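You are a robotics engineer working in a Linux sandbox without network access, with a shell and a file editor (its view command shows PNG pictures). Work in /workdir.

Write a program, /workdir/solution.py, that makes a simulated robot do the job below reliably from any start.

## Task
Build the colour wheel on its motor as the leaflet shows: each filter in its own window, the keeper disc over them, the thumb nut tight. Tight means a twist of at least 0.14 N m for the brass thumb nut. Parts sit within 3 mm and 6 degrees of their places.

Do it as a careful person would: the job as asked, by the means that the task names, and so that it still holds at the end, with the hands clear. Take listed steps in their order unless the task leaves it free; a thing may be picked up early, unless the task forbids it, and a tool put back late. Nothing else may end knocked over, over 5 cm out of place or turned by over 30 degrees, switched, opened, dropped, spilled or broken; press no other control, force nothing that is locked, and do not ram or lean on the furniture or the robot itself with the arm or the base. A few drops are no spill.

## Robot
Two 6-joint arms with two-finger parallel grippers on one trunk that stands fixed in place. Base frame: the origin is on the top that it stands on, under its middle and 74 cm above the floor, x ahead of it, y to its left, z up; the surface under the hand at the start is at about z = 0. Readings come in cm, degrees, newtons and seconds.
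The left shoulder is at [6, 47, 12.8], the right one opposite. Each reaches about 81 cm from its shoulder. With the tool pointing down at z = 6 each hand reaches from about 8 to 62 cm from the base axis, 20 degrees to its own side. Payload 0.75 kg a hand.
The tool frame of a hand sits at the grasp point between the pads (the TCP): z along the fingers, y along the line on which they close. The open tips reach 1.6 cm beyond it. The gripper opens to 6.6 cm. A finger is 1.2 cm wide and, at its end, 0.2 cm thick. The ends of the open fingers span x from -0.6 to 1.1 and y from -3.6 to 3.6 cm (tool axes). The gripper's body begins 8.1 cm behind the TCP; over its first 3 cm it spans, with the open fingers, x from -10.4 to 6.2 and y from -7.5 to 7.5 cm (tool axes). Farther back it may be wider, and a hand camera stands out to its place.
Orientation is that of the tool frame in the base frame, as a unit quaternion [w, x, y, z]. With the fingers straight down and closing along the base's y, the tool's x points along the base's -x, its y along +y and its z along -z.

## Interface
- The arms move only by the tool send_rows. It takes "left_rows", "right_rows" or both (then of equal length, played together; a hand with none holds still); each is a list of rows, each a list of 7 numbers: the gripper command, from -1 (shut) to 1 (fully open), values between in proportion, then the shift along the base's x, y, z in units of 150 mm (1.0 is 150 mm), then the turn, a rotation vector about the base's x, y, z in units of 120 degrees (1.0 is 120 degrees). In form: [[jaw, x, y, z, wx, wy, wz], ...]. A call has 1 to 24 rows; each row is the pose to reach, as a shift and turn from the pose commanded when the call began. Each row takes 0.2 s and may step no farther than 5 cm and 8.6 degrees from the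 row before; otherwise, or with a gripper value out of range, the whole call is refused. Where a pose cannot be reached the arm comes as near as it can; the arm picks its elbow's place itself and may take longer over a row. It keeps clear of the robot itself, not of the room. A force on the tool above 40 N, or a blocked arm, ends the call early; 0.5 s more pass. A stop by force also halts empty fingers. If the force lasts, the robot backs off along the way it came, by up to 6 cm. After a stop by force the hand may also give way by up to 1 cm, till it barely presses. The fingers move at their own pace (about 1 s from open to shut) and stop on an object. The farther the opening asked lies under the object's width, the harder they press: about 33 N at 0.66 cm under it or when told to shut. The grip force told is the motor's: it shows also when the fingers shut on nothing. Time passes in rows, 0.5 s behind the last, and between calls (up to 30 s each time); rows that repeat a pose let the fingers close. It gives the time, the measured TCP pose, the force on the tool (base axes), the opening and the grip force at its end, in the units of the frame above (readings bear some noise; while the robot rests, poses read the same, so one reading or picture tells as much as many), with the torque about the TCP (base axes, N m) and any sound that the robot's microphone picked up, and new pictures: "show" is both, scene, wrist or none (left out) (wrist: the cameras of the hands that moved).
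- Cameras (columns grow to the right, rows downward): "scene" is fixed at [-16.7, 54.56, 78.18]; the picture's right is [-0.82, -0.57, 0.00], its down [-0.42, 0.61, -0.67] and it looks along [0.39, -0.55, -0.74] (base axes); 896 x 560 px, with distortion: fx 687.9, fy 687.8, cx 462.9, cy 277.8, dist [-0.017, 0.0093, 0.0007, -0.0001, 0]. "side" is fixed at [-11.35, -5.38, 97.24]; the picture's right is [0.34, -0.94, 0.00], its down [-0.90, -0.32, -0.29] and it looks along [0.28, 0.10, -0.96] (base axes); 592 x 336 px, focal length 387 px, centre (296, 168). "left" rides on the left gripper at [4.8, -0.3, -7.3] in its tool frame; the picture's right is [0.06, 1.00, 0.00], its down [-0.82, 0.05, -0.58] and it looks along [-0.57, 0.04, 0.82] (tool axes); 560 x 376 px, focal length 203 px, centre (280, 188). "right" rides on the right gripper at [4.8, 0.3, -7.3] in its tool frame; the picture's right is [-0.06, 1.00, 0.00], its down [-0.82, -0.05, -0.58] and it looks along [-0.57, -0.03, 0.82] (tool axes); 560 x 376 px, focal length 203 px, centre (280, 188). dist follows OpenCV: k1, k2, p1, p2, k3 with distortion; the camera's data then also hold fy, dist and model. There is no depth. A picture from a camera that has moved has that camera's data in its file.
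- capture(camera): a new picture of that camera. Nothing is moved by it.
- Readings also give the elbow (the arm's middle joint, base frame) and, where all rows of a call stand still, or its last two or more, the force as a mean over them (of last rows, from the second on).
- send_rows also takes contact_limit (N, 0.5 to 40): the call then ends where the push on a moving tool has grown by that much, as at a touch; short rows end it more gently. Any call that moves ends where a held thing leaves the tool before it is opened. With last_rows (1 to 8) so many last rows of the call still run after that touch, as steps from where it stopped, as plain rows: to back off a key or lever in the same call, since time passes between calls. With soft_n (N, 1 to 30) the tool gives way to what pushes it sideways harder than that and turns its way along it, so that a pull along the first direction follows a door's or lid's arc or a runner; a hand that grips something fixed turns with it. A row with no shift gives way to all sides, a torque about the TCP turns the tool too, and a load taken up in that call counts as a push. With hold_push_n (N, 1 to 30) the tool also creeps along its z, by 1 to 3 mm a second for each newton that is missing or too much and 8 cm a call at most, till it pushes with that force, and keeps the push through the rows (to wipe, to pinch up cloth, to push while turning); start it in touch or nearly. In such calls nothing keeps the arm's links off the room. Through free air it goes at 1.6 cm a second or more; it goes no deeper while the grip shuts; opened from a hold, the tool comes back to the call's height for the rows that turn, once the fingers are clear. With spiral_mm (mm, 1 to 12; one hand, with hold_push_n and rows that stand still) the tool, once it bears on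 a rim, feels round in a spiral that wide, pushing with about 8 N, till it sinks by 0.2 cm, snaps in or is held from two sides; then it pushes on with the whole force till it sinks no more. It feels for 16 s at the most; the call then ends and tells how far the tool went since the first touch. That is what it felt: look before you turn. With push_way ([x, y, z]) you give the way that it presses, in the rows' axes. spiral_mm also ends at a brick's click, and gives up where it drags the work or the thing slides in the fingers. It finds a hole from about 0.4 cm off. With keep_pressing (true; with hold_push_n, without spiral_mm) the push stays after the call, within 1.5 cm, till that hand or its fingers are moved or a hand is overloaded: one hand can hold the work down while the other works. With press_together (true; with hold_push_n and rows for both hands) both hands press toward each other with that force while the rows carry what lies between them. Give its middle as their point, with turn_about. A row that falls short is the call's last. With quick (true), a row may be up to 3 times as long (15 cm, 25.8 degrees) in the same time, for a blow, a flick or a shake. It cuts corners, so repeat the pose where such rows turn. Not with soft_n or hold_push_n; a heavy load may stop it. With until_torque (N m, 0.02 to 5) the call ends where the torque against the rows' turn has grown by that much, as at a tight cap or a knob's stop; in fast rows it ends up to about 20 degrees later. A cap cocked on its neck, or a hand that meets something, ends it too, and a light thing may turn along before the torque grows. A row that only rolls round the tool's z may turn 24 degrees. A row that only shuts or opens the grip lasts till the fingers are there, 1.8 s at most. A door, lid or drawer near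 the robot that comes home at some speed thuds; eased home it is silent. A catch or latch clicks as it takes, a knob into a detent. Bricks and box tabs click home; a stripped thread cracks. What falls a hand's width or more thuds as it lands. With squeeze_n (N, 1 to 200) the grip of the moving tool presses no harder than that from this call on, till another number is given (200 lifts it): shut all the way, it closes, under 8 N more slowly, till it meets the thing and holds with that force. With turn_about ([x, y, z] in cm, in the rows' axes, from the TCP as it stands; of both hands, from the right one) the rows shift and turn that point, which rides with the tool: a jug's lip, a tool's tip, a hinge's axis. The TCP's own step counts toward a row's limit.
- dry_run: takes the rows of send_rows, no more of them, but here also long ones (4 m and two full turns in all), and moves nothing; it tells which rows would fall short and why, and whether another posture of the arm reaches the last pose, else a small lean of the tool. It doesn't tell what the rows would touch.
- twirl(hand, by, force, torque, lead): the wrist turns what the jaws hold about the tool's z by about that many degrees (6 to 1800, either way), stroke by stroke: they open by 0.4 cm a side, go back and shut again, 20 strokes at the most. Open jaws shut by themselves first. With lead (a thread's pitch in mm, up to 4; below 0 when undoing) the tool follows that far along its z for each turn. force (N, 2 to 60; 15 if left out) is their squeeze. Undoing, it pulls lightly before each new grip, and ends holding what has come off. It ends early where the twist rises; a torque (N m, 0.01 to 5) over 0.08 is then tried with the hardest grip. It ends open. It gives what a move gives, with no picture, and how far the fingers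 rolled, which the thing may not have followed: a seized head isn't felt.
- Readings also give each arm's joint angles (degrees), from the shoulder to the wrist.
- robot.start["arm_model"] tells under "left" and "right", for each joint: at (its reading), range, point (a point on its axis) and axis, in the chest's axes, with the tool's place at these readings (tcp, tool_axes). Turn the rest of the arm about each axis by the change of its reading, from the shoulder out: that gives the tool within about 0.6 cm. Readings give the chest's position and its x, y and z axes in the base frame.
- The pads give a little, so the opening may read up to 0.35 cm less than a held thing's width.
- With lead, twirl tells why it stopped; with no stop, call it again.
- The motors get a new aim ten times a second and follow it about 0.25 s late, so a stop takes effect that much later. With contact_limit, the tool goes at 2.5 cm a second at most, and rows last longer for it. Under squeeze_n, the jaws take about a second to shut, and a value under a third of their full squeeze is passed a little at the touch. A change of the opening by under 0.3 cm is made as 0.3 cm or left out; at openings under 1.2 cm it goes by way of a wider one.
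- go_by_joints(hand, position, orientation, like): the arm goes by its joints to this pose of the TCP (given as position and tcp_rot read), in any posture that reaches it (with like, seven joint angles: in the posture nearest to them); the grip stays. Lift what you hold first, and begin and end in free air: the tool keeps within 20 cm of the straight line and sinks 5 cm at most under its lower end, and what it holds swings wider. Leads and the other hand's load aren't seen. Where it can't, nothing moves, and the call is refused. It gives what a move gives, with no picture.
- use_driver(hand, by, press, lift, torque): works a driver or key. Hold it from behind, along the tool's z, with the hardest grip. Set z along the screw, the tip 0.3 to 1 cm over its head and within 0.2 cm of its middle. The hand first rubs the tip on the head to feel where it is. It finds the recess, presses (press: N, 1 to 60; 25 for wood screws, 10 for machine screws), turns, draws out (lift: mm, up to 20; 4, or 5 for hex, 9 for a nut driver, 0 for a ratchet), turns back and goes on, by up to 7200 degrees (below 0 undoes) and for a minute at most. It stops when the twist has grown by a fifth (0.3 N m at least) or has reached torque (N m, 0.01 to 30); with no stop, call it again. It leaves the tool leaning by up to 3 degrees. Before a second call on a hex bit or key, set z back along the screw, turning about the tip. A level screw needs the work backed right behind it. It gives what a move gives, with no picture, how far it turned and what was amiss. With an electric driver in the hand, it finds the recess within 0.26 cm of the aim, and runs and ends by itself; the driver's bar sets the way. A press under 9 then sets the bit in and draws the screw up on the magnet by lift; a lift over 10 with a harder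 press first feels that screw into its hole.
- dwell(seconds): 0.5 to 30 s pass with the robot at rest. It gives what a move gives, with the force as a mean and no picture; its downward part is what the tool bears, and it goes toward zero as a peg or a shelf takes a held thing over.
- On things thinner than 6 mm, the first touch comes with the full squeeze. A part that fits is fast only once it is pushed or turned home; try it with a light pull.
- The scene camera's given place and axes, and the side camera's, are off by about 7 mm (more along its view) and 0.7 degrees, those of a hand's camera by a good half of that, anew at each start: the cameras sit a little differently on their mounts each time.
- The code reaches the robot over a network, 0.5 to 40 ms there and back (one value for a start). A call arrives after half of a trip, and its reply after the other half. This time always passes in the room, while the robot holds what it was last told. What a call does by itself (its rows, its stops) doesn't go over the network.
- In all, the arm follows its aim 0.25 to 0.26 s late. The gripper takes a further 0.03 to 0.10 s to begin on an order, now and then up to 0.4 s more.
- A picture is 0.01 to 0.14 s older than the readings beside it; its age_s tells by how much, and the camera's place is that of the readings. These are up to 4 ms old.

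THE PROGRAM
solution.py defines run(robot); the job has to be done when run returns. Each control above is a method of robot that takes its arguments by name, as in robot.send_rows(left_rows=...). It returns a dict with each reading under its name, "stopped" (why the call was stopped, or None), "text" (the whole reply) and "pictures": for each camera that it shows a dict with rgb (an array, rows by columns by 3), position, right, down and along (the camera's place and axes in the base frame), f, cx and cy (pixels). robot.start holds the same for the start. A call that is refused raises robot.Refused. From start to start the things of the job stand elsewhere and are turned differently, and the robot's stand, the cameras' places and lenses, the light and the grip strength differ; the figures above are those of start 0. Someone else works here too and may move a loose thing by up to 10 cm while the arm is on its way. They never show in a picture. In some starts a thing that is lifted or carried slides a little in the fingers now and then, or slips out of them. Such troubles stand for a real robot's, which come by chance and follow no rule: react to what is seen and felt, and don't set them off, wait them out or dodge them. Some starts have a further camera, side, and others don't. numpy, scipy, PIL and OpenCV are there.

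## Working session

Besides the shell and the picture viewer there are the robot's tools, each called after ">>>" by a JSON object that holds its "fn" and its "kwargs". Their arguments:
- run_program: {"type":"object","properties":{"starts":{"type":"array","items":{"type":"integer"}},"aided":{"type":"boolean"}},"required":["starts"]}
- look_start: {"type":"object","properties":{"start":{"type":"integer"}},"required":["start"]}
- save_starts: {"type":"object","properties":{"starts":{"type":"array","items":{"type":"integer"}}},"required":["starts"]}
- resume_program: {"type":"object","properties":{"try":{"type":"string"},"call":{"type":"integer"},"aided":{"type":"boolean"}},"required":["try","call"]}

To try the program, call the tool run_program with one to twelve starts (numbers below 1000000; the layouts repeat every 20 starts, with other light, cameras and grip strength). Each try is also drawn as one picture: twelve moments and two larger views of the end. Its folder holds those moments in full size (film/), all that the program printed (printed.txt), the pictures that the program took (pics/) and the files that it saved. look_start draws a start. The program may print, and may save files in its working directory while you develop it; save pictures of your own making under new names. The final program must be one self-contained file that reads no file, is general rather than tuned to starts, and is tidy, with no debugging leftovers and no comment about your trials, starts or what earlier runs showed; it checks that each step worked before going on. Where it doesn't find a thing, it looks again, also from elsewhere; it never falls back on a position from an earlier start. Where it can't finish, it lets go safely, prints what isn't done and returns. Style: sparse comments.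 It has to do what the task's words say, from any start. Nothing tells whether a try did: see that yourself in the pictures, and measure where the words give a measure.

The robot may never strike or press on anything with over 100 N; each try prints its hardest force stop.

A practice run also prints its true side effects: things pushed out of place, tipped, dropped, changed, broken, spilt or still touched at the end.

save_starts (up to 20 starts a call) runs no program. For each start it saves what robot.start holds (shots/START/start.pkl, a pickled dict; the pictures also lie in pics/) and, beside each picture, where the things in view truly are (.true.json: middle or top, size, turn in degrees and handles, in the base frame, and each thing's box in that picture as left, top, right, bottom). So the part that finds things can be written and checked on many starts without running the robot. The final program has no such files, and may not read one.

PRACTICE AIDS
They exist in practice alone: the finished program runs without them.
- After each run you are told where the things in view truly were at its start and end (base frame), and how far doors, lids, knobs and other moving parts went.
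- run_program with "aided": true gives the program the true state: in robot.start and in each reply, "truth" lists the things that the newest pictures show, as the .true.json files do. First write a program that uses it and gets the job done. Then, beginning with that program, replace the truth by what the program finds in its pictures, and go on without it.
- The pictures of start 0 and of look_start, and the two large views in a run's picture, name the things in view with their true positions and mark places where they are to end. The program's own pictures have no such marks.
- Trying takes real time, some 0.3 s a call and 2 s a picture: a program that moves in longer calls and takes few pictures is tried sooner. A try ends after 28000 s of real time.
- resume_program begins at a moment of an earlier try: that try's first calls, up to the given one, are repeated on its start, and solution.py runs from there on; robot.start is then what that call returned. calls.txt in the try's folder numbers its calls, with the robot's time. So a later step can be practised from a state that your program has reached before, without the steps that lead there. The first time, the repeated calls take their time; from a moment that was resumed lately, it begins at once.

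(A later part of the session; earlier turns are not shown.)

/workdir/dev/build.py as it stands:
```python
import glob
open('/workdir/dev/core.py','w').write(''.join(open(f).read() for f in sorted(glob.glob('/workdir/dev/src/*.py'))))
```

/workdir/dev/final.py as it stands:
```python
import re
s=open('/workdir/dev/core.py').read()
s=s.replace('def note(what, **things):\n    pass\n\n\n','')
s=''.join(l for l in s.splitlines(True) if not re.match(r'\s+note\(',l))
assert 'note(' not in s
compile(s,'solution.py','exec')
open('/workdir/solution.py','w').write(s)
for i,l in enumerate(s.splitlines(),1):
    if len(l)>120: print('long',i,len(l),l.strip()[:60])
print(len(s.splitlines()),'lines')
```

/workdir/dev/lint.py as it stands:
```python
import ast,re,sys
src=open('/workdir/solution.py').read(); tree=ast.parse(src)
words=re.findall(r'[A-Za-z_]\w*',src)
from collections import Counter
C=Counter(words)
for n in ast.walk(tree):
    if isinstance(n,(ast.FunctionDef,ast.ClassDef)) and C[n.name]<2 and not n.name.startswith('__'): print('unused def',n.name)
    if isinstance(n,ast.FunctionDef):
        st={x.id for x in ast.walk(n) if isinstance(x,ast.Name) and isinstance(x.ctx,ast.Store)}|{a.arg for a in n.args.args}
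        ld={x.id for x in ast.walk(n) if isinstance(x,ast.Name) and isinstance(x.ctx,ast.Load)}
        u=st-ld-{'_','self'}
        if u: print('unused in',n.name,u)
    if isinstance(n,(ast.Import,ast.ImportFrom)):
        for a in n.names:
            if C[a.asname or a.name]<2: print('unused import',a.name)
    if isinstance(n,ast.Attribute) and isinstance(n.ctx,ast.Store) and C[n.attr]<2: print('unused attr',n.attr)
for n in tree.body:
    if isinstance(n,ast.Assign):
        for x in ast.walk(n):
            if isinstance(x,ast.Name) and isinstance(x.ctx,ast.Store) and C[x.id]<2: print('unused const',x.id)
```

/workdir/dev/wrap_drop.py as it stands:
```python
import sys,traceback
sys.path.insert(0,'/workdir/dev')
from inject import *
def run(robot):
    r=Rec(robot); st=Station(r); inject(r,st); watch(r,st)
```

>>> {"fn": "run_program", "kwargs": {"starts": [210,211,212,213,214,215,216,217,218,219], "aided": true}}

```text
start 210: the program ran to its end; ended at 691 s after 430 calls; force stops 0; side effects: none; picture: runs/044_start210/film.png
truly, at the start (base frame, cm): filter wheel middle [21.8, 25.8, 1.0], turned -59.0 degrees; red filter middle [39.0, -20.4, 0.9], turned 29.0 degrees; green filter middle [31.4, -12.6, 0.9], turned -112.0 degrees; blue filter middle [26.8, -22.8, 0.9], turned 70.0 degrees; yellow filter middle [12.6, -14.9, 0.9], turned -157.0 degrees; purple filter middle [42.4, -6.0, 0.9], turned -10.0 degrees; orange filter middle [51.9, -24.4, 0.9], turned 102.0 degrees; teal filter middle [44.7, -31.1, 0.9], turned 53.0 degrees; pink filter middle [50.4, -16.3, 0.9], turned 150.0 degrees; keeper disc middle [44.6, 19.3, 0.7], turned 149.0 degrees; brass thumb nut middle [40.8, 6.1, 0.8], turned -24.0 degrees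; motor plate middle [26.0, 0.0, 4.7], turned -90.0 degrees; colour wheel leaflet middle [65.3, -2.4, 13.3], turned -90.0 degrees
truly, at the end (base frame, cm): filter wheel middle [26.0, 0.0, 5.6], turned -91.0 degrees; red filter middle [21.7, -3.5, 5.6], turned 106.0 degrees; green filter middle [24.9, -5.4, 5.6], turned -110.0 degrees; blue filter middle [28.7, -4.8, 5.6], turned 84.0 degrees; yellow filter middle [31.2, -2.0, 5.6], turned -154.0 degrees; purple filter middle [31.3, 1.9, 5.6], turned 67.0 degrees; orange filter middle [28.8, 4.8, 5.6], turned 120.0 degrees; teal filter middle [25.1, 5.5, 5.6], turned 55.0 degrees; pink filter middle [21.8, 3.6, 5.6], turned 136.0 degrees; keeper disc middle [26.0, 0.0, 7.3], turned 142.0 degrees; brass thumb nut middle [26.0, 0.0, 8.7], turned -43.0 degrees; motor plate middle [26.0, 0.0, 4.7], turned -90.0 degrees
   STOP 415 send_rows stopped in row 20 (left hand): the torque grew by the amount asked; the commanded pose is now the measured one
The colour wheel is built and its nut is tight.
calls 431 cpu 72

start 211: the program ran to its end; ended at 783 s after 523 calls; force stops 0; side effects: none; picture: runs/044_start211/film.png
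truly, at the start (base frame, cm): filter wheel middle [25.2, 34.8, 1.0], turned -107.0 degrees; red filter middle [33.4, -16.7, 0.9], turned 70.0 degrees; green filter middle [23.4, -30.7, 0.9], turned 14.0 degrees; blue filter middle [29.2, -24.9, 0.9], turned 179.0 degrees; yellow filter middle [44.4, 7.2, 0.9], turned -69.0 degrees; purple filter middle [41.2, -12.4, 0.9], turned -101.0 degrees; orange filter middle [48.9, -25.9, 0.9], turned -131.0 degrees; teal filter middle [37.8, -30.7, 0.9], turned 7.0 degrees; pink filter middle [49.1, -6.4, 0.9], turned 74.0 degrees; keeper disc middle [50.2, 16.8, 0.7], turned 15.0 degrees; brass thumb nut middle [15.9, -10.5, 0.8], turned -30.0 degrees; motor plate middle [31.0, 5.0, 4.7], turned -90.0 degrees; colour wheel leaflet middle [69.1, 5.8, 13.3], turned -91.0 degrees
truly, at the end (base frame, cm): filter wheel middle [31.0, 5.0, 5.6], turned -90.0 degrees; red filter middle [26.7, 1.5, 5.6], turned 129.0 degrees; green filter middle [30.0, -0.5, 5.6], turned 19.0 degrees; blue filter middle [33.8, 0.2, 5.6], turned 147.0 degrees; yellow filter middle [36.2, 3.1, 5.6], turned -33.0 degrees; purple filter middle [36.2, 6.9, 5.6], turned -55.0 degrees; orange filter middle [33.8, 9.8, 5.6], turned -129.0 degrees; teal filter middle [30.0, 10.6, 5.6], turned 53.0 degrees; pink filter middle [26.7, 8.6, 5.6], turned 95.0 degrees; keeper disc middle [31.0, 5.0, 7.3], turned -62.0 degrees; brass thumb nut middle [31.0, 5.0, 8.7], turned 2.0 degrees; motor plate middle [31.0, 5.0, 4.7], turned -90.0 degrees
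   STOP 506 send_rows stopped in row 14 (left hand): the torque grew by the amount asked; the commanded pose is now the measured one
The colour wheel is built and its nut is tight.
calls 524 cpu 78

start 212: the program ran to its end; ended at 765 s after 472 calls; force stops 0; side effects: none; picture: runs/044_start212/film.png
truly, at the start (base frame, cm): filter wheel middle [29.7, 26.9, 1.0], turned -169.0 degrees; red filter middle [29.4, -13.5, 0.9], turned 10.0 degrees; green filter middle [42.7, -13.0, 0.9], turned 33.0 degrees; blue filter middle [45.5, 17.4, 0.9], turned 52.0 degrees; yellow filter middle [30.6, -21.5, 0.9], turned 17.0 degrees; purple filter middle [52.2, -30.4, 0.9], turned -172.0 degrees; orange filter middle [45.4, 1.7, 0.9], turned 121.0 degrees; teal filter middle [11.3, -23.5, 0.9], turned -9.0 degrees; pink filter middle [31.3, -28.1, 0.9], turned -143.0 degrees; keeper disc middle [47.7, 29.3, 0.7], turned 132.0 degrees; brass thumb nut middle [39.5, -20.8, 0.8], turned -128.0 degrees; motor plate middle [31.0, 5.0, 4.7], turned -90.0 degrees; colour wheel leaflet middle [65.3, -1.6, 13.3], turned -88.0 degrees
truly, at the end (base frame, cm): filter wheel middle [30.9, 5.0, 5.6], turned -90.0 degrees; red filter middle [26.6, 1.5, 5.6], turned 68.0 degrees; green filter middle [29.9, -0.4, 5.6], turned 45.0 degrees; blue filter middle [33.7, 0.2, 5.6], turned 131.0 degrees; yellow filter middle [36.2, 3.1, 5.6], turned 32.0 degrees; purple filter middle [36.2, 6.9, 5.6], turned -106.0 degrees; orange filter middle [33.8, 9.9, 5.6], turned 119.0 degrees; teal filter middle [30.0, 10.5, 5.6], turned 50.0 degrees; pink filter middle [26.7, 8.7, 5.6], turned -111.0 degrees; keeper disc middle [31.0, 5.0, 7.3], turned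 72.0 degrees; brass thumb nut middle [31.0, 5.0, 8.7], turned -36.0 degrees; motor plate middle [31.0, 5.0, 4.7], turned -90.0 degrees
   STOP 454 send_rows stopped in row 19 (left hand): the torque grew by the amount asked; the commanded pose is now the measured one
The colour wheel is built and its nut is tight.
calls 473 cpu 74

start 213: the program ran to its end; ended at 872 s after 543 calls; force stops 0; side effects: none; picture: runs/044_start213/film.png
truly, at the start (base frame, cm): filter wheel middle [20.0, 23.8, 1.0], turned 2.0 degrees; red filter middle [34.3, -24.7, 0.9], turned 65.0 degrees; green filter middle [50.9, -17.6, 0.9], turned -140.0 degrees; blue filter middle [21.1, -35.2, 0.9], turned 67.0 degrees; yellow filter middle [18.1, -9.4, 0.9], turned 163.0 degrees; purple filter middle [49.0, -11.2, 0.9], turned 117.0 degrees; orange filter middle [41.3, -7.2, 0.9], turned 79.0 degrees; teal filter middle [15.4, -17.8, 0.9], turned -107.0 degrees; pink filter middle [43.2, -23.2, 0.9], turned 85.0 degrees; keeper disc middle [36.8, 27.6, 0.7], turned 77.0 degrees; brass thumb nut middle [7.4, -5.7, 0.8], turned 148.0 degrees; motor plate middle [31.0, 5.0, 4.7], turned -90.0 degrees; colour wheel leaflet middle [67.9, -7.2, 13.3], turned -95.0 degrees
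truly, at the end (base frame, cm): filter wheel middle [31.0, 5.0, 5.6], turned -90.0 degrees; red filter middle [26.8, 1.4, 5.6], turned 138.0 degrees; green filter middle [30.1, -0.5, 5.6], turned -168.0 degrees; blue filter middle [33.8, 0.1, 5.6], turned 125.0 degrees; yellow filter middle [36.3, 3.1, 5.6], turned -176.0 degrees; purple filter middle [36.3, 7.0, 5.6], turned 168.0 degrees; orange filter middle [33.8, 9.8, 5.6], turned 123.0 degrees; teal filter middle [30.0, 10.4, 5.6], turned -91.0 degrees; pink filter middle [26.8, 8.6, 5.6], turned 122.0 degrees; keeper disc middle [31.0, 5.0, 7.3], turned 52.0 degrees; brass thumb nut middle [31.0, 5.0, 8.7], turned 86.0 degrees; motor plate middle [31.0, 5.0, 4.7], turned -90.0 degrees
wheel: the wheel is not where it was
   at 72 true [23.51 30.03  1.  ] tilt 0
   STOP 525 send_rows stopped in row 20 (left hand): the torque grew by the amount asked; the commanded pose is now the measured one
The colour wheel is built and its nut is tight.
calls 544 cpu 107

start 214: the program ran to its end; ended at 859 s after 508 calls; force stops 0; side effects: none; picture: runs/044_start214/film.png
truly, at the start (base frame, cm): filter wheel middle [12.9, 25.4, 1.0], turned -167.0 degrees; red filter middle [49.5, -6.4, 0.9], turned -156.0 degrees; green filter middle [31.3, -24.9, 0.9], turned -59.0 degrees; blue filter middle [37.7, 18.4, 0.9], turned -143.0 degrees; yellow filter middle [37.7, -10.9, 0.9], turned 34.0 degrees; purple filter middle [49.8, 15.2, 0.9], turned 119.0 degrees; orange filter middle [46.1, -17.3, 0.9], turned -63.0 degrees; teal filter middle [21.9, -6.8, 0.9], turned -7.0 degrees; pink filter middle [38.1, -31.1, 0.9], turned -69.0 degrees; keeper disc middle [30.1, 31.1, 0.7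], turned -103.0 degrees; brass thumb nut middle [8.2, -14.3, 0.8], turned -130.0 degrees; motor plate middle [31.0, 5.0, 4.7], turned -90.0 degrees; colour wheel leaflet middle [66.2, -3.9, 13.3], turned -84.0 degrees
truly, at the end (base frame, cm): filter wheel middle [31.0, 5.0, 5.6], turned -89.0 degrees; red filter middle [26.7, 1.3, 5.6], turned -73.0 degrees; green filter middle [30.1, -0.6, 5.6], turned -46.0 degrees; blue filter middle [33.8, 0.1, 5.6], turned 130.0 degrees; yellow filter middle [36.2, 3.1, 5.6], turned 55.0 degrees; purple filter middle [36.2, 7.0, 5.6], turned 153.0 degrees; orange filter middle [33.7, 9.9, 5.6], turned -75.0 degrees; teal filter middle [30.0, 10.5, 5.6], turned 139.0 degrees; pink filter middle [26.7, 8.5, 5.6], turned -25.0 degrees; keeper disc middle [31.0, 5.0, 7.3], turned -104.0 degrees; brass thumb nut middle [31.0, 5.0, 8.7], turned -69.0 degrees; motor plate middle [31.0, 5.0, 4.7], turned -90.0 degrees
   STOP 333 send_rows stopped in row 5 (right hand): the held thing left the tool; the commanded pose is now the measured one
nut: stopped in row 5 (right hand): the held thing left the tool; the commanded pose is now the measured one
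   at 333 true [  6.96 -13.13   0.8 ] tilt 0
   STOP 493 send_rows stopped in row 5 (left hand): the torque grew by the amount asked; the commanded pose is now the measured one
The colour wheel is built and its nut is tight.
calls 509 cpu 89

start 215: the program ran to its end; ended at 915 s after 550 calls; force stops 0; side effects: none; picture: runs/044_start215/film.png
truly, at the start (base frame, cm): filter wheel middle [23.7, 37.8, 1.0], turned 177.0 degrees; red filter middle [51.2, 11.1, 0.9], turned -28.0 degrees; green filter middle [34.4, -15.2, 0.9], turned -114.0 degrees; blue filter middle [8.8, 5.1, 0.9], turned -73.0 degrees; yellow filter middle [49.4, 1.5, 0.9], turned 52.0 degrees; purple filter middle [36.6, -7.3, 0.9], turned -10.0 degrees; orange filter middle [25.8, -20.3, 0.9], turned -47.0 degrees; teal filter middle [18.2, -9.0, 0.9], turned -101.0 degrees; pink filter middle [36.8, -21.8, 0.9], turned -147.0 degrees; keeper disc middle [43.8, 26.8, 0.7], turned 78.0 degrees; brass thumb nut middle [44.1, -4.3, 0.8], turned 84.0 degrees; motor plate middle [31.0, 10.0, 4.7], turned -90.0 degrees; colour wheel leaflet middle [65.1, 5.9, 13.3], turned -90.0 degrees
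truly, at the end (base frame, cm): filter wheel middle [31.0, 10.0, 5.6], turned -90.0 degrees; red filter middle [26.7, 6.4, 5.6], turned 83.0 degrees; green filter middle [30.1, 4.5, 5.6], turned -112.0 degrees; blue filter middle [33.8, 5.2, 5.6], turned 160.0 degrees; yellow filter middle [36.2, 8.1, 5.6], turned 118.0 degrees; purple filter middle [36.2, 11.9, 5.6], turned 2.0 degrees; orange filter middle [33.8, 14.8, 5.6], turned -9.0 degrees; teal filter middle [30.0, 15.4, 5.6], turned -41.0 degrees; pink filter middle [26.7, 13.6, 5.6], turned -126.0 degrees; keeper disc middle [31.0, 10.0, 7.3], turned 41.0 degrees; brass thumb nut middle [31.0, 10.0, 8.7], turned 121.0 degrees; motor plate middle [31.0, 10.0, 4.7], turned -90.0 degrees
yellow: the yellow is not where it was
   at 98 true [52.   -6.02  0.9 ] tilt 0
   STOP 533 send_rows stopped in row 17 (left hand): the torque grew by the amount asked; the commanded pose is now the measured one
The colour wheel is built and its nut is tight.
calls 551 cpu 109

start 216: the program ran to its end; ended at 755 s after 477 calls; force stops 0; side effects: none; picture: runs/044_start216/film.png
truly, at the start (base frame, cm): filter wheel middle [13.1, 23.7, 1.0], turned 92.0 degrees; red filter middle [10.8, -26.5, 0.9], turned -160.0 degrees; green filter middle [23.0, -10.7, 0.9], turned -70.0 degrees; blue filter middle [34.2, -8.5, 0.9], turned -144.0 degrees; yellow filter middle [48.2, -15.7, 0.9], turned 42.0 degrees; purple filter middle [50.8, -24.6, 0.9], turned 105.0 degrees; orange filter middle [49.8, 10.6, 0.9], turned -41.0 degrees; teal filter middle [45.0, -5.3, 0.9], turned -3.0 degrees; pink filter middle [9.4, -15.7, 0.9], turned -78.0 degrees; keeper disc middle [43.9, 32.7,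 0.7], turned 50.0 degrees; brass thumb nut middle [12.1, 4.2, 0.8], turned 27.0 degrees; motor plate middle [31.0, 5.0, 4.7], turned -90.0 degrees; colour wheel leaflet middle [68.1, 4.7, 13.3], turned -92.0 degrees
truly, at the end (base frame, cm): filter wheel middle [31.0, 5.0, 5.6], turned -91.0 degrees; red filter middle [26.7, 1.4, 5.6], turned -122.0 degrees; green filter middle [30.0, -0.5, 5.6], turned -80.0 degrees; blue filter middle [33.7, 0.1, 5.6], turned -111.0 degrees; yellow filter middle [36.2, 3.0, 5.6], turned 67.0 degrees; purple filter middle [36.3, 6.9, 5.6], turned 169.0 degrees; orange filter middle [33.9, 9.8, 5.6], turned -20.0 degrees; teal filter middle [30.1, 10.5, 5.6], turned 11.0 degrees; pink filter middle [26.7, 8.6, 5.6], turned -53.0 degrees; keeper disc middle [31.0, 4.9, 7.3], turned 22.0 degrees; brass thumb nut middle [31.0, 5.0, 8.7], turned 155.0 degrees; motor plate middle [31.0, 5.0, 4.7], turned -90.0 degrees
   STOP 459 send_rows stopped in row 12 (left hand): the torque grew by the amount asked; the commanded pose is now the measured one
The colour wheel is built and its nut is tight.
calls 478 cpu 80

start 217: the program ran to its end; ended at 826 s after 524 calls; force stops 0; side effects: none; picture: runs/044_start217/film.png
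truly, at the start (base frame, cm): filter wheel middle [7.6, 22.9, 1.0], turned 76.0 degrees; red filter middle [31.8, -13.5, 0.9], turned -119.0 degrees; green filter middle [46.0, -19.0, 0.9], turned -151.0 degrees; blue filter middle [7.0, -18.4, 0.9], turned 7.0 degrees; yellow filter middle [22.4, -16.7, 0.9], turned -165.0 degrees; purple filter middle [41.2, 9.6, 0.9], turned -105.0 degrees; orange filter middle [37.9, -19.6, 0.9], turned -145.0 degrees; teal filter middle [-0.3, -22.3, 0.9], turned 103.0 degrees; pink filter middle [25.2, -25.7, 0.9], turned 138.0 degrees; keeper disc middle [24.3, 17.2, 0.7], turned -90.0 degrees; brass thumb nut middle [28.7, -37.9, 0.8], turned -100.0 degrees; motor plate middle [26.0, 0.0, 4.7], turned -90.0 degrees; colour wheel leaflet middle [56.8, 10.1, 13.3], turned -96.0 degrees
truly, at the end (base frame, cm): filter wheel middle [26.0, 0.0, 5.6], turned -89.0 degrees; red filter middle [21.8, -3.6, 5.6], turned -56.0 degrees; green filter middle [25.1, -5.5, 5.6], turned -78.0 degrees; blue filter middle [28.8, -4.8, 5.6], turned 32.0 degrees; yellow filter middle [31.3, -1.8, 5.6], turned -166.0 degrees; purple filter middle [31.3, 2.0, 5.6], turned -70.0 degrees; orange filter middle [28.8, 4.9, 5.6], turned -156.0 degrees; teal filter middle [25.0, 5.5, 5.6], turned 87.0 degrees; pink filter middle [21.7, 3.5, 5.6], turned 160.0 degrees; keeper disc middle [26.0, 0.0, 7.3], turned -97.0 degrees; brass thumb nut middle [26.0, 0.0, 8.7], turned -44.0 degrees; motor plate middle [26.0, 0.0, 4.7], turned -90.0 degrees
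nut: the nut is not where it was
   at 361 true [ 27.76 -28.3    0.8 ] tilt 0
   STOP 504 send_rows stopped in row 12 (right hand): the torque grew by the amount asked; the commanded pose is now the measured one
The colour wheel is built and its nut is tight.
calls 525 cpu 88

start 218: the program ran to its end; ended at 737 s after 472 calls; force stops 0; side effects: none; picture: runs/044_start218/film.png
truly, at the start (base frame, cm): filter wheel middle [10.6, 27.6, 1.0], turned 152.0 degrees; red filter middle [18.2, -36.2, 0.9], turned -115.0 degrees; green filter middle [14.4, -25.2, 0.9], turned 174.0 degrees; blue filter middle [9.8, -19.3, 0.9], turned 82.0 degrees; yellow filter middle [35.5, -34.9, 0.9], turned 22.0 degrees; purple filter middle [14.0, 11.3, 0.9], turned 176.0 degrees; orange filter middle [26.7, -24.3, 0.9], turned 78.0 degrees; teal filter middle [8.2, -29.6, 0.9], turned -137.0 degrees; pink filter middle [34.1, -18.4, 0.9], turned 89.0 degrees; keeper disc middle [37.9, -8.7, 0.7], turned -66.0 degrees; brass thumb nut middle [41.4, -28.6, 0.8], turned -127.0 degrees; colour wheel leaflet middle [57.3, -18.0, 13.3], turned -96.0 degrees; motor plate middle [21.0, -5.0, 4.7], turned -90.0 degrees
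truly, at the end (base frame, cm): filter wheel middle [21.0, -5.0, 5.6], turned -91.0 degrees; red filter middle [16.7, -8.5, 5.6], turned 178.0 degrees; green filter middle [20.0, -10.4, 5.6], turned 155.0 degrees; blue filter middle [23.7, -9.9, 5.6], turned 75.0 degrees; yellow filter middle [26.2, -7.0, 5.6], turned 75.0 degrees; purple filter middle [26.3, -3.1, 5.6], turned 152.0 degrees; orange filter middle [23.9, -0.2, 5.6], turned 60.0 degrees; teal filter middle [20.1, 0.5, 5.6], turned -174.0 degrees; pink filter middle [16.8, -1.4, 5.6], turned 115.0 degrees; keeper disc middle [21.0, -5.0, 7.3], turned -38.0 degrees; brass thumb nut middle [21.0, -5.0, 8.7], turned -131.0 degrees; motor plate middle [21.0, -5.0, 4.7], turned -90.0 degrees; colour wheel leaflet middle [57.3, -18.0, 13.3], turned -96.0 degrees
   STOP 453 send_rows stopped in row 19 (right hand): the torque grew by the amount asked; the commanded pose is now the measured one
The colour wheel is built and its nut is tight.
calls 473 cpu 73

start 219: the program ran to its end; ended at 942 s after 567 calls; force stops 0; side effects: none; picture: runs/044_start219/film.png
truly, at the start (base frame, cm): filter wheel middle [8.2, 26.3, 1.0], turned 136.0 degrees; red filter middle [26.9, -30.5, 0.9], turned 180.0 degrees; green filter middle [5.6, -23.9, 0.9], turned -53.0 degrees; blue filter middle [27.4, 18.0, 0.9], turned -176.0 degrees; yellow filter middle [28.8, -10.1, 0.9], turned -115.0 degrees; purple filter middle [30.8, -16.2, 0.9], turned -136.0 degrees; orange filter middle [32.6, 24.8, 0.9], turned 174.0 degrees; teal filter middle [2.2, 10.2, 0.9], turned 26.0 degrees; pink filter middle [15.6, -10.3, 0.9], turned -56.0 degrees; keeper disc middle [34.3, 4.6, 0.7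], turned -76.0 degrees; brass thumb nut middle [38.5, -7.7, 0.8], turned -135.0 degrees; colour wheel leaflet middle [52.5, -0.4, 13.3], turned -92.0 degrees; motor plate middle [16.0, 5.0, 4.7], turned -90.0 degrees
truly, at the end (base frame, cm): filter wheel middle [16.0, 5.0, 5.6], turned -90.0 degrees; red filter middle [11.7, 1.4, 5.6], turned 143.0 degrees; green filter middle [15.0, -0.5, 5.6], turned -143.0 degrees; blue filter middle [18.8, 0.2, 5.6], turned 143.0 degrees; yellow filter middle [21.2, 3.1, 5.6], turned -99.0 degrees; purple filter middle [21.2, 6.9, 5.6], turned -95.0 degrees; orange filter middle [18.7, 9.9, 5.6], turned 165.0 degrees; teal filter middle [15.0, 10.5, 5.6], turned -55.0 degrees; pink filter middle [11.7, 8.6, 5.6], turned -5.0 degrees; keeper disc middle [16.0, 5.0, 7.3], turned -91.0 degrees; brass thumb nut middle [16.0, 5.0, 8.7], turned 160.0 degrees; motor plate middle [16.0, 5.0, 4.7], turned -90.0 degrees
wheel: the wheel is not where it was
   at 74 true [-0.97 25.02  1.  ] tilt 0
teal: the teal does not sit in its place
   at 260 true [15.23 10.82  5.6 ] tilt 0
   STOP 549 send_rows stopped in row 7 (right hand): the torque grew by the amount asked; the commanded pose is now the measured one
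The colour wheel is built and its nut is tight.
calls 568 cpu 119
```

```bash
cd /workdir; head -c 200 solution.py; echo; ls runs | tail -3; grep -h "cinch" runs/044_*/notes.txt | cut -c1-150; grep -h "skew" runs/044_*/notes.txt | awk '{printf "%s ", $3}'; echo; grep -n "check teal\|cocked\|trouble" runs/044_start219/notes.txt | sed -n 1,16p | cut -c1-190
```

```text
import sys,traceback
sys.path.insert(0,'/workdir/dev')
from dbg import *
def run(robot):
    r=Rec(robot); watch(r,Station(r))

044_start217
044_start218
044_start219
[424] cinch: torques=[0.   0.   0.02 0.17 0.25 0.22 0.24 0.3  0.25 0.37] friction=0.04
[517] cinch: torques=[ 0.    0.   -0.    0.16  0.19  0.22  0.25  0.2   0.22  0.18  0.32  0.41] friction=0.04
[466] cinch: torques=[0.   0.   0.12 0.17 0.14 0.17 0.23 0.22 0.2  0.28 0.27 0.27 0.33] friction=0.04
[537] cinch: torques=[0.   0.   0.15 0.15 0.2  0.19 0.21 0.2  0.24 0.22 0.24 0.38 0.43] friction=0.04
[502] cinch: torques=[0.   0.   0.07 0.21 0.25 0.23 0.26 0.2  0.34 0.39] friction=0.05
[544] cinch: torques=[ 0.    0.   -0.    0.15  0.15  0.18  0.21  0.21  0.22  0.22  0.35  0.46] friction=0.04
[471] cinch: torques=[0.   0.   0.07 0.2  0.18 0.23 0.22 0.25 0.28 0.24 0.22 0.35 0.44] friction=0.04
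[517] cinch: torques=[0.   0.   0.09 0.15 0.14 0.18 0.22 0.22 0.24 0.25 0.26 0.25 0.25 0.37] friction=0.04
[466] cinch: torques=[0.   0.   0.1  0.1  0.16 0.18 0.2  0.21 0.2  0.24 0.21 0.25 0.31 0.34] friction=0.04
[560] cinch: torques=[0.   0.   0.12 0.19 0.18 0.21 0.24 0.23 0.23 0.22 0.35 0.5 ] friction=0.04
skew=-0.68 skew=-0.25 skew=-0.14 skew=0.28 skew=0.74 skew=1.51 skew=0.01 skew=-1.89 skew=-0.41 skew=1.5 skew=0.74 skew=2.47 skew=-0.75 skew=0.15 
41:[74] trouble wheel:  TRUE [ 4.43 25.92  1.  ] yaw -134 tilt 0
71:[143] cocked: ratio=0.97 tilt=1.79
86:[162] cocked: ratio=1.0 tilt=1.67
101:[185] cocked: ratio=1.0 tilt=0.81
116:[207] cocked: ratio=1.03 tilt=1.48
135:[233] cocked: ratio=1.03 tilt=1.7
154:[260] cocked: ratio=1.27 tilt=8.7
155:[260] check teal: share 0.86 n 81 at [15.32 10.69  5.78] yaw 1.6 tilt 8.7 off=[ 0.11 -0.23  0.1 ] TRUE [15.23 10.82  5.6 ] yaw 37 tilt 0
156:[260] trouble teal:  TRUE [15.23 10.82  5.6 ] yaw 37 tilt 0
175:[305] cocked: ratio=0.97 tilt=0.42
190:[328] cocked: ratio=1.03 tilt=0.85
193:[338] cocked: ratio=1.02 tilt=2.21
195:[338] cocked: ratio=0.9 tilt=1.08
197:[338] cocked: ratio=0.99 tilt=1.14
199:[338] cocked: ratio=0.98 tilt=0.47
201:[338] cocked: ratio=0.95 tilt=1.96
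```

```bash
cd /workdir; cp dev/wrap_drop.py solution.py; df -h /workdir | tail -1
```

```text
/dev/vda        252G   17G   65G  21% /
```

>>> {"fn": "run_program", "kwargs": {"starts": [221,223,232], "aided": true}}

```text
start 221: the program ran to its end; ended at 2334 s after 1194 calls; force stops 0; side effects: none; picture: runs/045_start221/film.png
truly, at the start (base frame, cm): filter wheel middle [22.5, 18.1, 1.0], turned -71.0 degrees; red filter middle [43.1, 0.5, 0.9], turned -5.0 degrees; green filter middle [37.3, -22.6, 0.9], turned 149.0 degrees; blue filter middle [45.4, -13.2, 0.9], turned 54.0 degrees; yellow filter middle [48.6, -7.1, 0.9], turned -103.0 degrees; purple filter middle [30.4, -23.9, 0.9], turned -11.0 degrees; orange filter middle [15.5, -19.7, 0.9], turned 91.0 degrees; teal filter middle [25.6, -32.9, 0.9], turned -178.0 degrees; pink filter middle [6.4, -23.9, 0.9], turned -180.0 degrees; keeper disc middle [40.8, 20.6, 0.7], turned 27.0 degrees; brass thumb nut middle [27.0, -17.7, 0.8], turned -133.0 degrees; motor plate middle [31.0, -5.0, 4.7], turned -90.0 degrees
truly, at the end (base frame, cm): filter wheel middle [31.0, -5.0, 5.6], turned -89.0 degrees; red filter middle [26.7, -8.6, 5.6], turned -21.0 degrees; green filter middle [30.1, -10.5, 5.6], turned 16.0 degrees; blue filter middle [33.8, -9.8, 5.6], turned 82.0 degrees; yellow filter middle [36.2, -6.8, 5.6], turned -52.0 degrees; purple filter middle [36.2, -3.0, 5.6], turned 14.0 degrees; orange filter middle [33.7, -0.1, 5.6], turned -108.0 degrees; teal filter middle [29.9, 0.5, 5.6], turned 166.0 degrees; pink filter middle [26.7, -1.4, 5.6], turned 52.0 degrees; keeper disc middle [31.0, -5.0, 7.3], turned -10.0 degrees; brass thumb nut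 middle [31.0, -5.0, 8.7], turned 52.0 degrees; motor plate middle [31.0, -5.0, 4.7], turned -90.0 degrees
DROP wheel carry; wheel: dropped
   at 80 true [27.14  6.13  1.2 ] tilt 4
DROP yellow carry; yellow: dropped
   at 152 true [42.79 -7.19  0.9 ] tilt 0
DROP blue carry; blue: dropped
   at 204 true [37.5  -8.55  1.7 ] tilt 0
blue: the blue is out of reach
   at 234 true [37.5  -8.55  1.7 ] tilt 0
blue: the blue is not to be seen
   at 343 true [37.5  -8.55  1.7 ] tilt 0
DROP green carry; green: dropped
   at 433 true [ 30.52 -18.63   0.9 ] tilt 180
DROP red carry; red: dropped
   at 562 true [43.8   0.52  0.9 ] tilt 0
DROP pink carry; pink: dropped
   at 631 true [17.37 -5.58  0.9 ] tilt 180
DROP teal carry; teal: dropped
   at 758 true [ 28.05 -21.06   0.9 ] tilt 0
DROP orange carry; orange: dropped
   at 821 true [ 15.33 -10.71   0.9 ] tilt 0
DROP purple carry; purple: dropped
   at 877 true [ 32.4  -17.21   0.9 ] tilt 0
DROP keeper carry; keeper: dropped
   at 941 true [40.77 20.29  0.7 ] tilt 0
DROP nut carry; nut: dropped
   at 999 true [ 28.43 -19.56   1.2 ] tilt 90
   STOP 1176 send_rows stopped in row 18 (right hand): the torque grew by the amount asked; the commanded pose is now the measured one
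The colour wheel is built and its nut is tight.
calls 1195 cpu 458

start 223: the program ran to its end; ended at 1973 s after 1007 calls; force stops 0; side effects: none; picture: runs/045_start223/film.png
truly, at the start (base frame, cm): filter wheel middle [3.0, 28.3, 1.0], turned -81.0 degrees; red filter middle [16.4, -26.7, 0.9], turned -36.0 degrees; green filter middle [25.6, -12.4, 0.9], turned 171.0 degrees; blue filter middle [31.5, -10.8, 0.9], turned 160.0 degrees; yellow filter middle [27.4, -23.1, 0.9], turned 24.0 degrees; purple filter middle [12.0, -18.1, 0.9], turned -27.0 degrees; orange filter middle [21.5, -20.1, 0.9], turned 124.0 degrees; teal filter middle [29.1, 10.3, 0.9], turned 157.0 degrees; pink filter middle [39.6, -32.3, 0.9], turned -130.0 degrees; keeper disc middle [25.2, 22.1, 0.7], turned 98.0 degrees; brass thumb nut middle [16.1, -32.3, 0.8], turned 119.0 degrees; motor plate middle [16.0, 0.0, 4.7], turned -90.0 degrees; colour wheel leaflet middle [53.1, 4.3, 13.3], turned -94.0 degrees
truly, at the end (base frame, cm): filter wheel middle [16.0, 0.0, 5.6], turned -91.0 degrees; red filter middle [11.6, -3.5, 5.6], turned 170.0 degrees; green filter middle [15.0, -5.5, 5.6], turned -40.0 degrees; blue filter middle [18.7, -4.9, 5.6], turned -177.0 degrees; yellow filter middle [21.2, -1.9, 5.6], turned 12.0 degrees; purple filter middle [21.2, 1.9, 5.6], turned -151.0 degrees; orange filter middle [18.8, 4.8, 5.6], turned 94.0 degrees; teal filter middle [15.0, 5.6, 5.6], turned 130.0 degrees; pink filter middle [11.8, 3.7, 5.6], turned 173.0 degrees; keeper disc middle [16.0, 0.1, 7.3], turned 4.0 degrees; brass thumb nut middle [16.0, 0.0, 8.7], turned 166.0 degrees
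wheel: the wheel is not where it was
   at 71 true [-2.98 22.91  1.  ] tilt 0
DROP wheel carry; wheel: dropped
   at 105 true [16.81 11.34  1.3 ] tilt 5
DROP yellow carry; yellow: dropped
   at 169 true [23.85 -9.51  1.  ] tilt 4
DROP blue carry; blue: dropped
   at 230 true [ 31.96 -10.25   0.9 ] tilt 0
DROP green carry; green: dropped
   at 286 true [ 13.08 -13.68   1.6 ] tilt 90
DROP red carry; red: dropped
   at 360 true [ 12.96 -10.98   0.9 ] tilt 180
DROP pink carry; pink: dropped
   at 451 true [ 22.25 -10.12   0.9 ] tilt 0
DROP teal carry; teal: dropped
   at 510 true [21.63  8.08  1.7 ] tilt 0
DROP orange carry; orange: dropped
   at 568 true [ 21.96 -10.42   0.9 ] tilt 0
DROP purple carry; purple: dropped
   at 622 true [36.42 -5.72  1.6 ] tilt 90
DROP keeper carry; keeper: dropped
   at 725 true [21.12  9.47  3.6 ] tilt 45
DROP nut carry; nut: dropped
   at 817 true [ 19.57 -26.84   0.8 ] tilt 0
   STOP 989 send_rows stopped in row 3 (right hand): the torque grew by the amount asked; the commanded pose is now the measured one
The colour wheel is built and its nut is tight.
calls 1008 cpu 396

start 232: the program ran to its end; ended at 1851 s after 990 calls; force stops 0; side effects: none; picture: runs/045_start232/film.png
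truly, at the start (base frame, cm): filter wheel middle [29.7, 26.9, 1.0], turned -169.0 degrees; red filter middle [29.4, -13.5, 0.9], turned 10.0 degrees; green filter middle [42.7, -12.9, 0.9], turned 34.0 degrees; blue filter middle [45.5, 17.5, 0.9], turned 52.0 degrees; yellow filter middle [30.6, -21.5, 0.9], turned 17.0 degrees; purple filter middle [52.2, -30.4, 0.9], turned -172.0 degrees; orange filter middle [45.4, 1.7, 0.9], turned 121.0 degrees; teal filter middle [11.3, -23.5, 0.9], turned -9.0 degrees; pink filter middle [31.4, -28.1, 0.9], turned -143.0 degrees; keeper disc middle [47.7, 29.3, 0.7], turned 132.0 degrees; brass thumb nut middle [39.5, -20.8, 0.8], turned -128.0 degrees; motor plate middle [31.0, 5.0, 4.7], turned -90.0 degrees; colour wheel leaflet middle [65.3, -1.5, 13.3], turned -88.0 degrees
truly, at the end (base frame, cm): filter wheel middle [31.0, 5.0, 5.6], turned -90.0 degrees; red filter middle [26.8, 1.4, 5.6], turned 23.0 degrees; green filter middle [30.1, -0.5, 5.6], turned 13.0 degrees; blue filter middle [33.9, 0.2, 5.6], turned 87.0 degrees; yellow filter middle [36.3, 3.1, 5.6], turned -69.0 degrees; purple filter middle [36.3, 7.0, 5.6], turned -132.0 degrees; orange filter middle [33.8, 9.9, 5.6], turned 129.0 degrees; teal filter middle [30.1, 10.5, 5.6], turned 115.0 degrees; pink filter middle [26.7, 8.6, 5.6], turned -127.0 degrees; keeper disc middle [31.0, 5.0, 7.3], turned 47.0 degrees; brass thumb nut middle [31.0, 5.0, 8.7], turned -39.0 degrees; motor plate middle [31.0, 5.0, 4.7], turned -90.0 degrees
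DROP wheel carry; wheel: dropped
   at 80 true [27.74 16.44  1.6 ] tilt 7
DROP yellow carry; yellow: dropped
   at 144 true [31.28 -7.58  0.9 ] tilt 180
blue: the blue is not where it was
   at 226 true [38.64 22.5   0.9 ] tilt 0
DROP blue carry; blue: dropped
   at 263 true [30.6   2.64  6.5 ] tilt 68
DROP green carry; green: dropped
   at 322 true [33.13 -6.04  0.9 ] tilt 0
DROP red carry; red: dropped
   at 380 true [24.39 -7.06  0.9 ] tilt 180
DROP pink carry; pink: dropped
   at 475 true [ 26.03 -11.92   0.9 ] tilt 0
DROP teal carry; teal: dropped
   at 557 true [18.41 -3.17  1.  ] tilt 5
DROP orange carry; orange: dropped
   at 626 true [42.6   2.46  0.9 ] tilt 0
DROP purple carry; purple: dropped
   at 688 true [36.93  0.34  1.7 ] tilt 0
DROP keeper carry; keeper: dropped
   at 756 true [44.53 28.21  0.7 ] tilt 0
   STOP 809 send_rows stopped in row 5 (right hand): the held thing left the tool; the commanded pose is now the measured one
nut: stopped in row 5 (right hand): the held thing left the tool; the commanded pose is now the measured one
   at 809 true [ 32.34 -15.12   0.8 ] tilt 0
   STOP 970 send_rows stopped in row 19 (left hand): the torque grew by the amount asked; the commanded pose is now the measured one
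The colour wheel is built and its nut is tight.
calls 991 cpu 339
```

```bash
cd /workdir/dev; python build.py; python final.py; python lint.py; cp ../solution.py final_c.py; grep -n "#" ../solution.py | cut -c1-130; grep -nE "open\(|pickle|truth|import |print\(" ../solution.py | cut -c1-130; sed -n '/^class TruingStep/,/^class NutStep/p;/^def steps/,$p' ../solution.py
```

```text
1709 lines
unused def run
unused in sight_seat {'views', 'blockers'}
unused in locate {'radius'}
unused in perform {'lost'}
28:# ---------------------------------------------------------------- geometry
137:# ---------------------------------------------------------------- the things
139:# solids: upright cylinders (radius, bottom, top); grip: radius and top of what the pads take
142:# Counter-clockwise from the wheel's mark, and in the order of the leaflet's steps.
220:# ---------------------------------------------------------------- pictures
518:# ---------------------------------------------------------------- arms
531:    # how far the joints trail their aims: by friction, and per N m of load by friction and sag
535:    # joint offsets, sag per N m, base pose, camera pose
783:# ---------------------------------------------------------------- room and routes
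803:    # centre of the top and radius of the trunk's pieces and the arms' bases, with a margin
982:# ---------------------------------------------------------------- looking around
1253:# ---------------------------------------------------------------- the steps
6:from collections import namedtuple
7:from contextlib import suppress
8:from functools import cached_property
10:import cv2
11:import numpy as np
12:from scipy.ndimage import gaussian_filter, label
13:from scipy.optimize import least_squares, lsq_linear
14:from scipy.spatial.transform import Rotation
774:    def open(self):
1029:            arm.open()
1350:        arm.open()
1523:                print(f'{self.name}: {trouble}')
1595:                print(f'{self.name}: {trouble}')
1700:        print('The colour wheel is built and its nut is tight.')
1703:        print(f'Not finished: {trouble}. Not mounted: {", ".join(missing)}.')
class TruingStep(Step):
    """Turns the loaded wheel by its hub till its mark faces the index post."""

    def locate(self, radius):
        self.sight_seat([self.arm.look()])

    def advance(self):
        self.grasp(self.next_move()[0])
        self.arm.relax()
        self.arm.roll(self.room.skew())
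        self.release(self.carried)
        self.sight_seat([self.arm.look()])

    def perform(self, lost=False):
        for within in (1.5, 2, 2.5, 3):
            if abs(self.room.skew()) < within:
                return
            try:
                self.advance()
            except Trouble as trouble:
                print(f'{self.name}: {trouble}')
                self.let_go()


class NutStep(Step):
def steps(station):
    """The leaflet's steps; the filters are looked over once more before the keeper covers them."""
    yield WheelStep(station, 'wheel'), False
    for colour in FILTER_STEPS:
        yield FilterStep(station, colour), False
    views = station.circle(station.room.axle(6)[:3, 3], 22)
    station.sight_wheel(views)
    for colour in [colour for colour in FILTER_STEPS if not station.seated(views, colour)]:
        station.room.mounted.remove(colour)
        yield FilterStep(station, colour), True
    yield TruingStep(station, 'wheel'), False
    yield Step(station, 'keeper'), False
    yield NutStep(station, 'nut'), False


def run(robot):
    station, step = Station(robot), None
    try:
        station.survey()
        for step, lost in steps(station):
            step.perform(lost)
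        print('The colour wheel is built and its nut is tight.')
    except Trouble as trouble:
        missing = [name for name in SHAPES if name not in station.room.mounted]
        print(f'Not finished: {trouble}. Not mounted: {", ".join(missing)}.')
        if step and step.arm:
            with suppress(Trouble):
                step.let_go()
    for arm in station.arms:
        with suppress(Trouble):
            station.park(arm)
```

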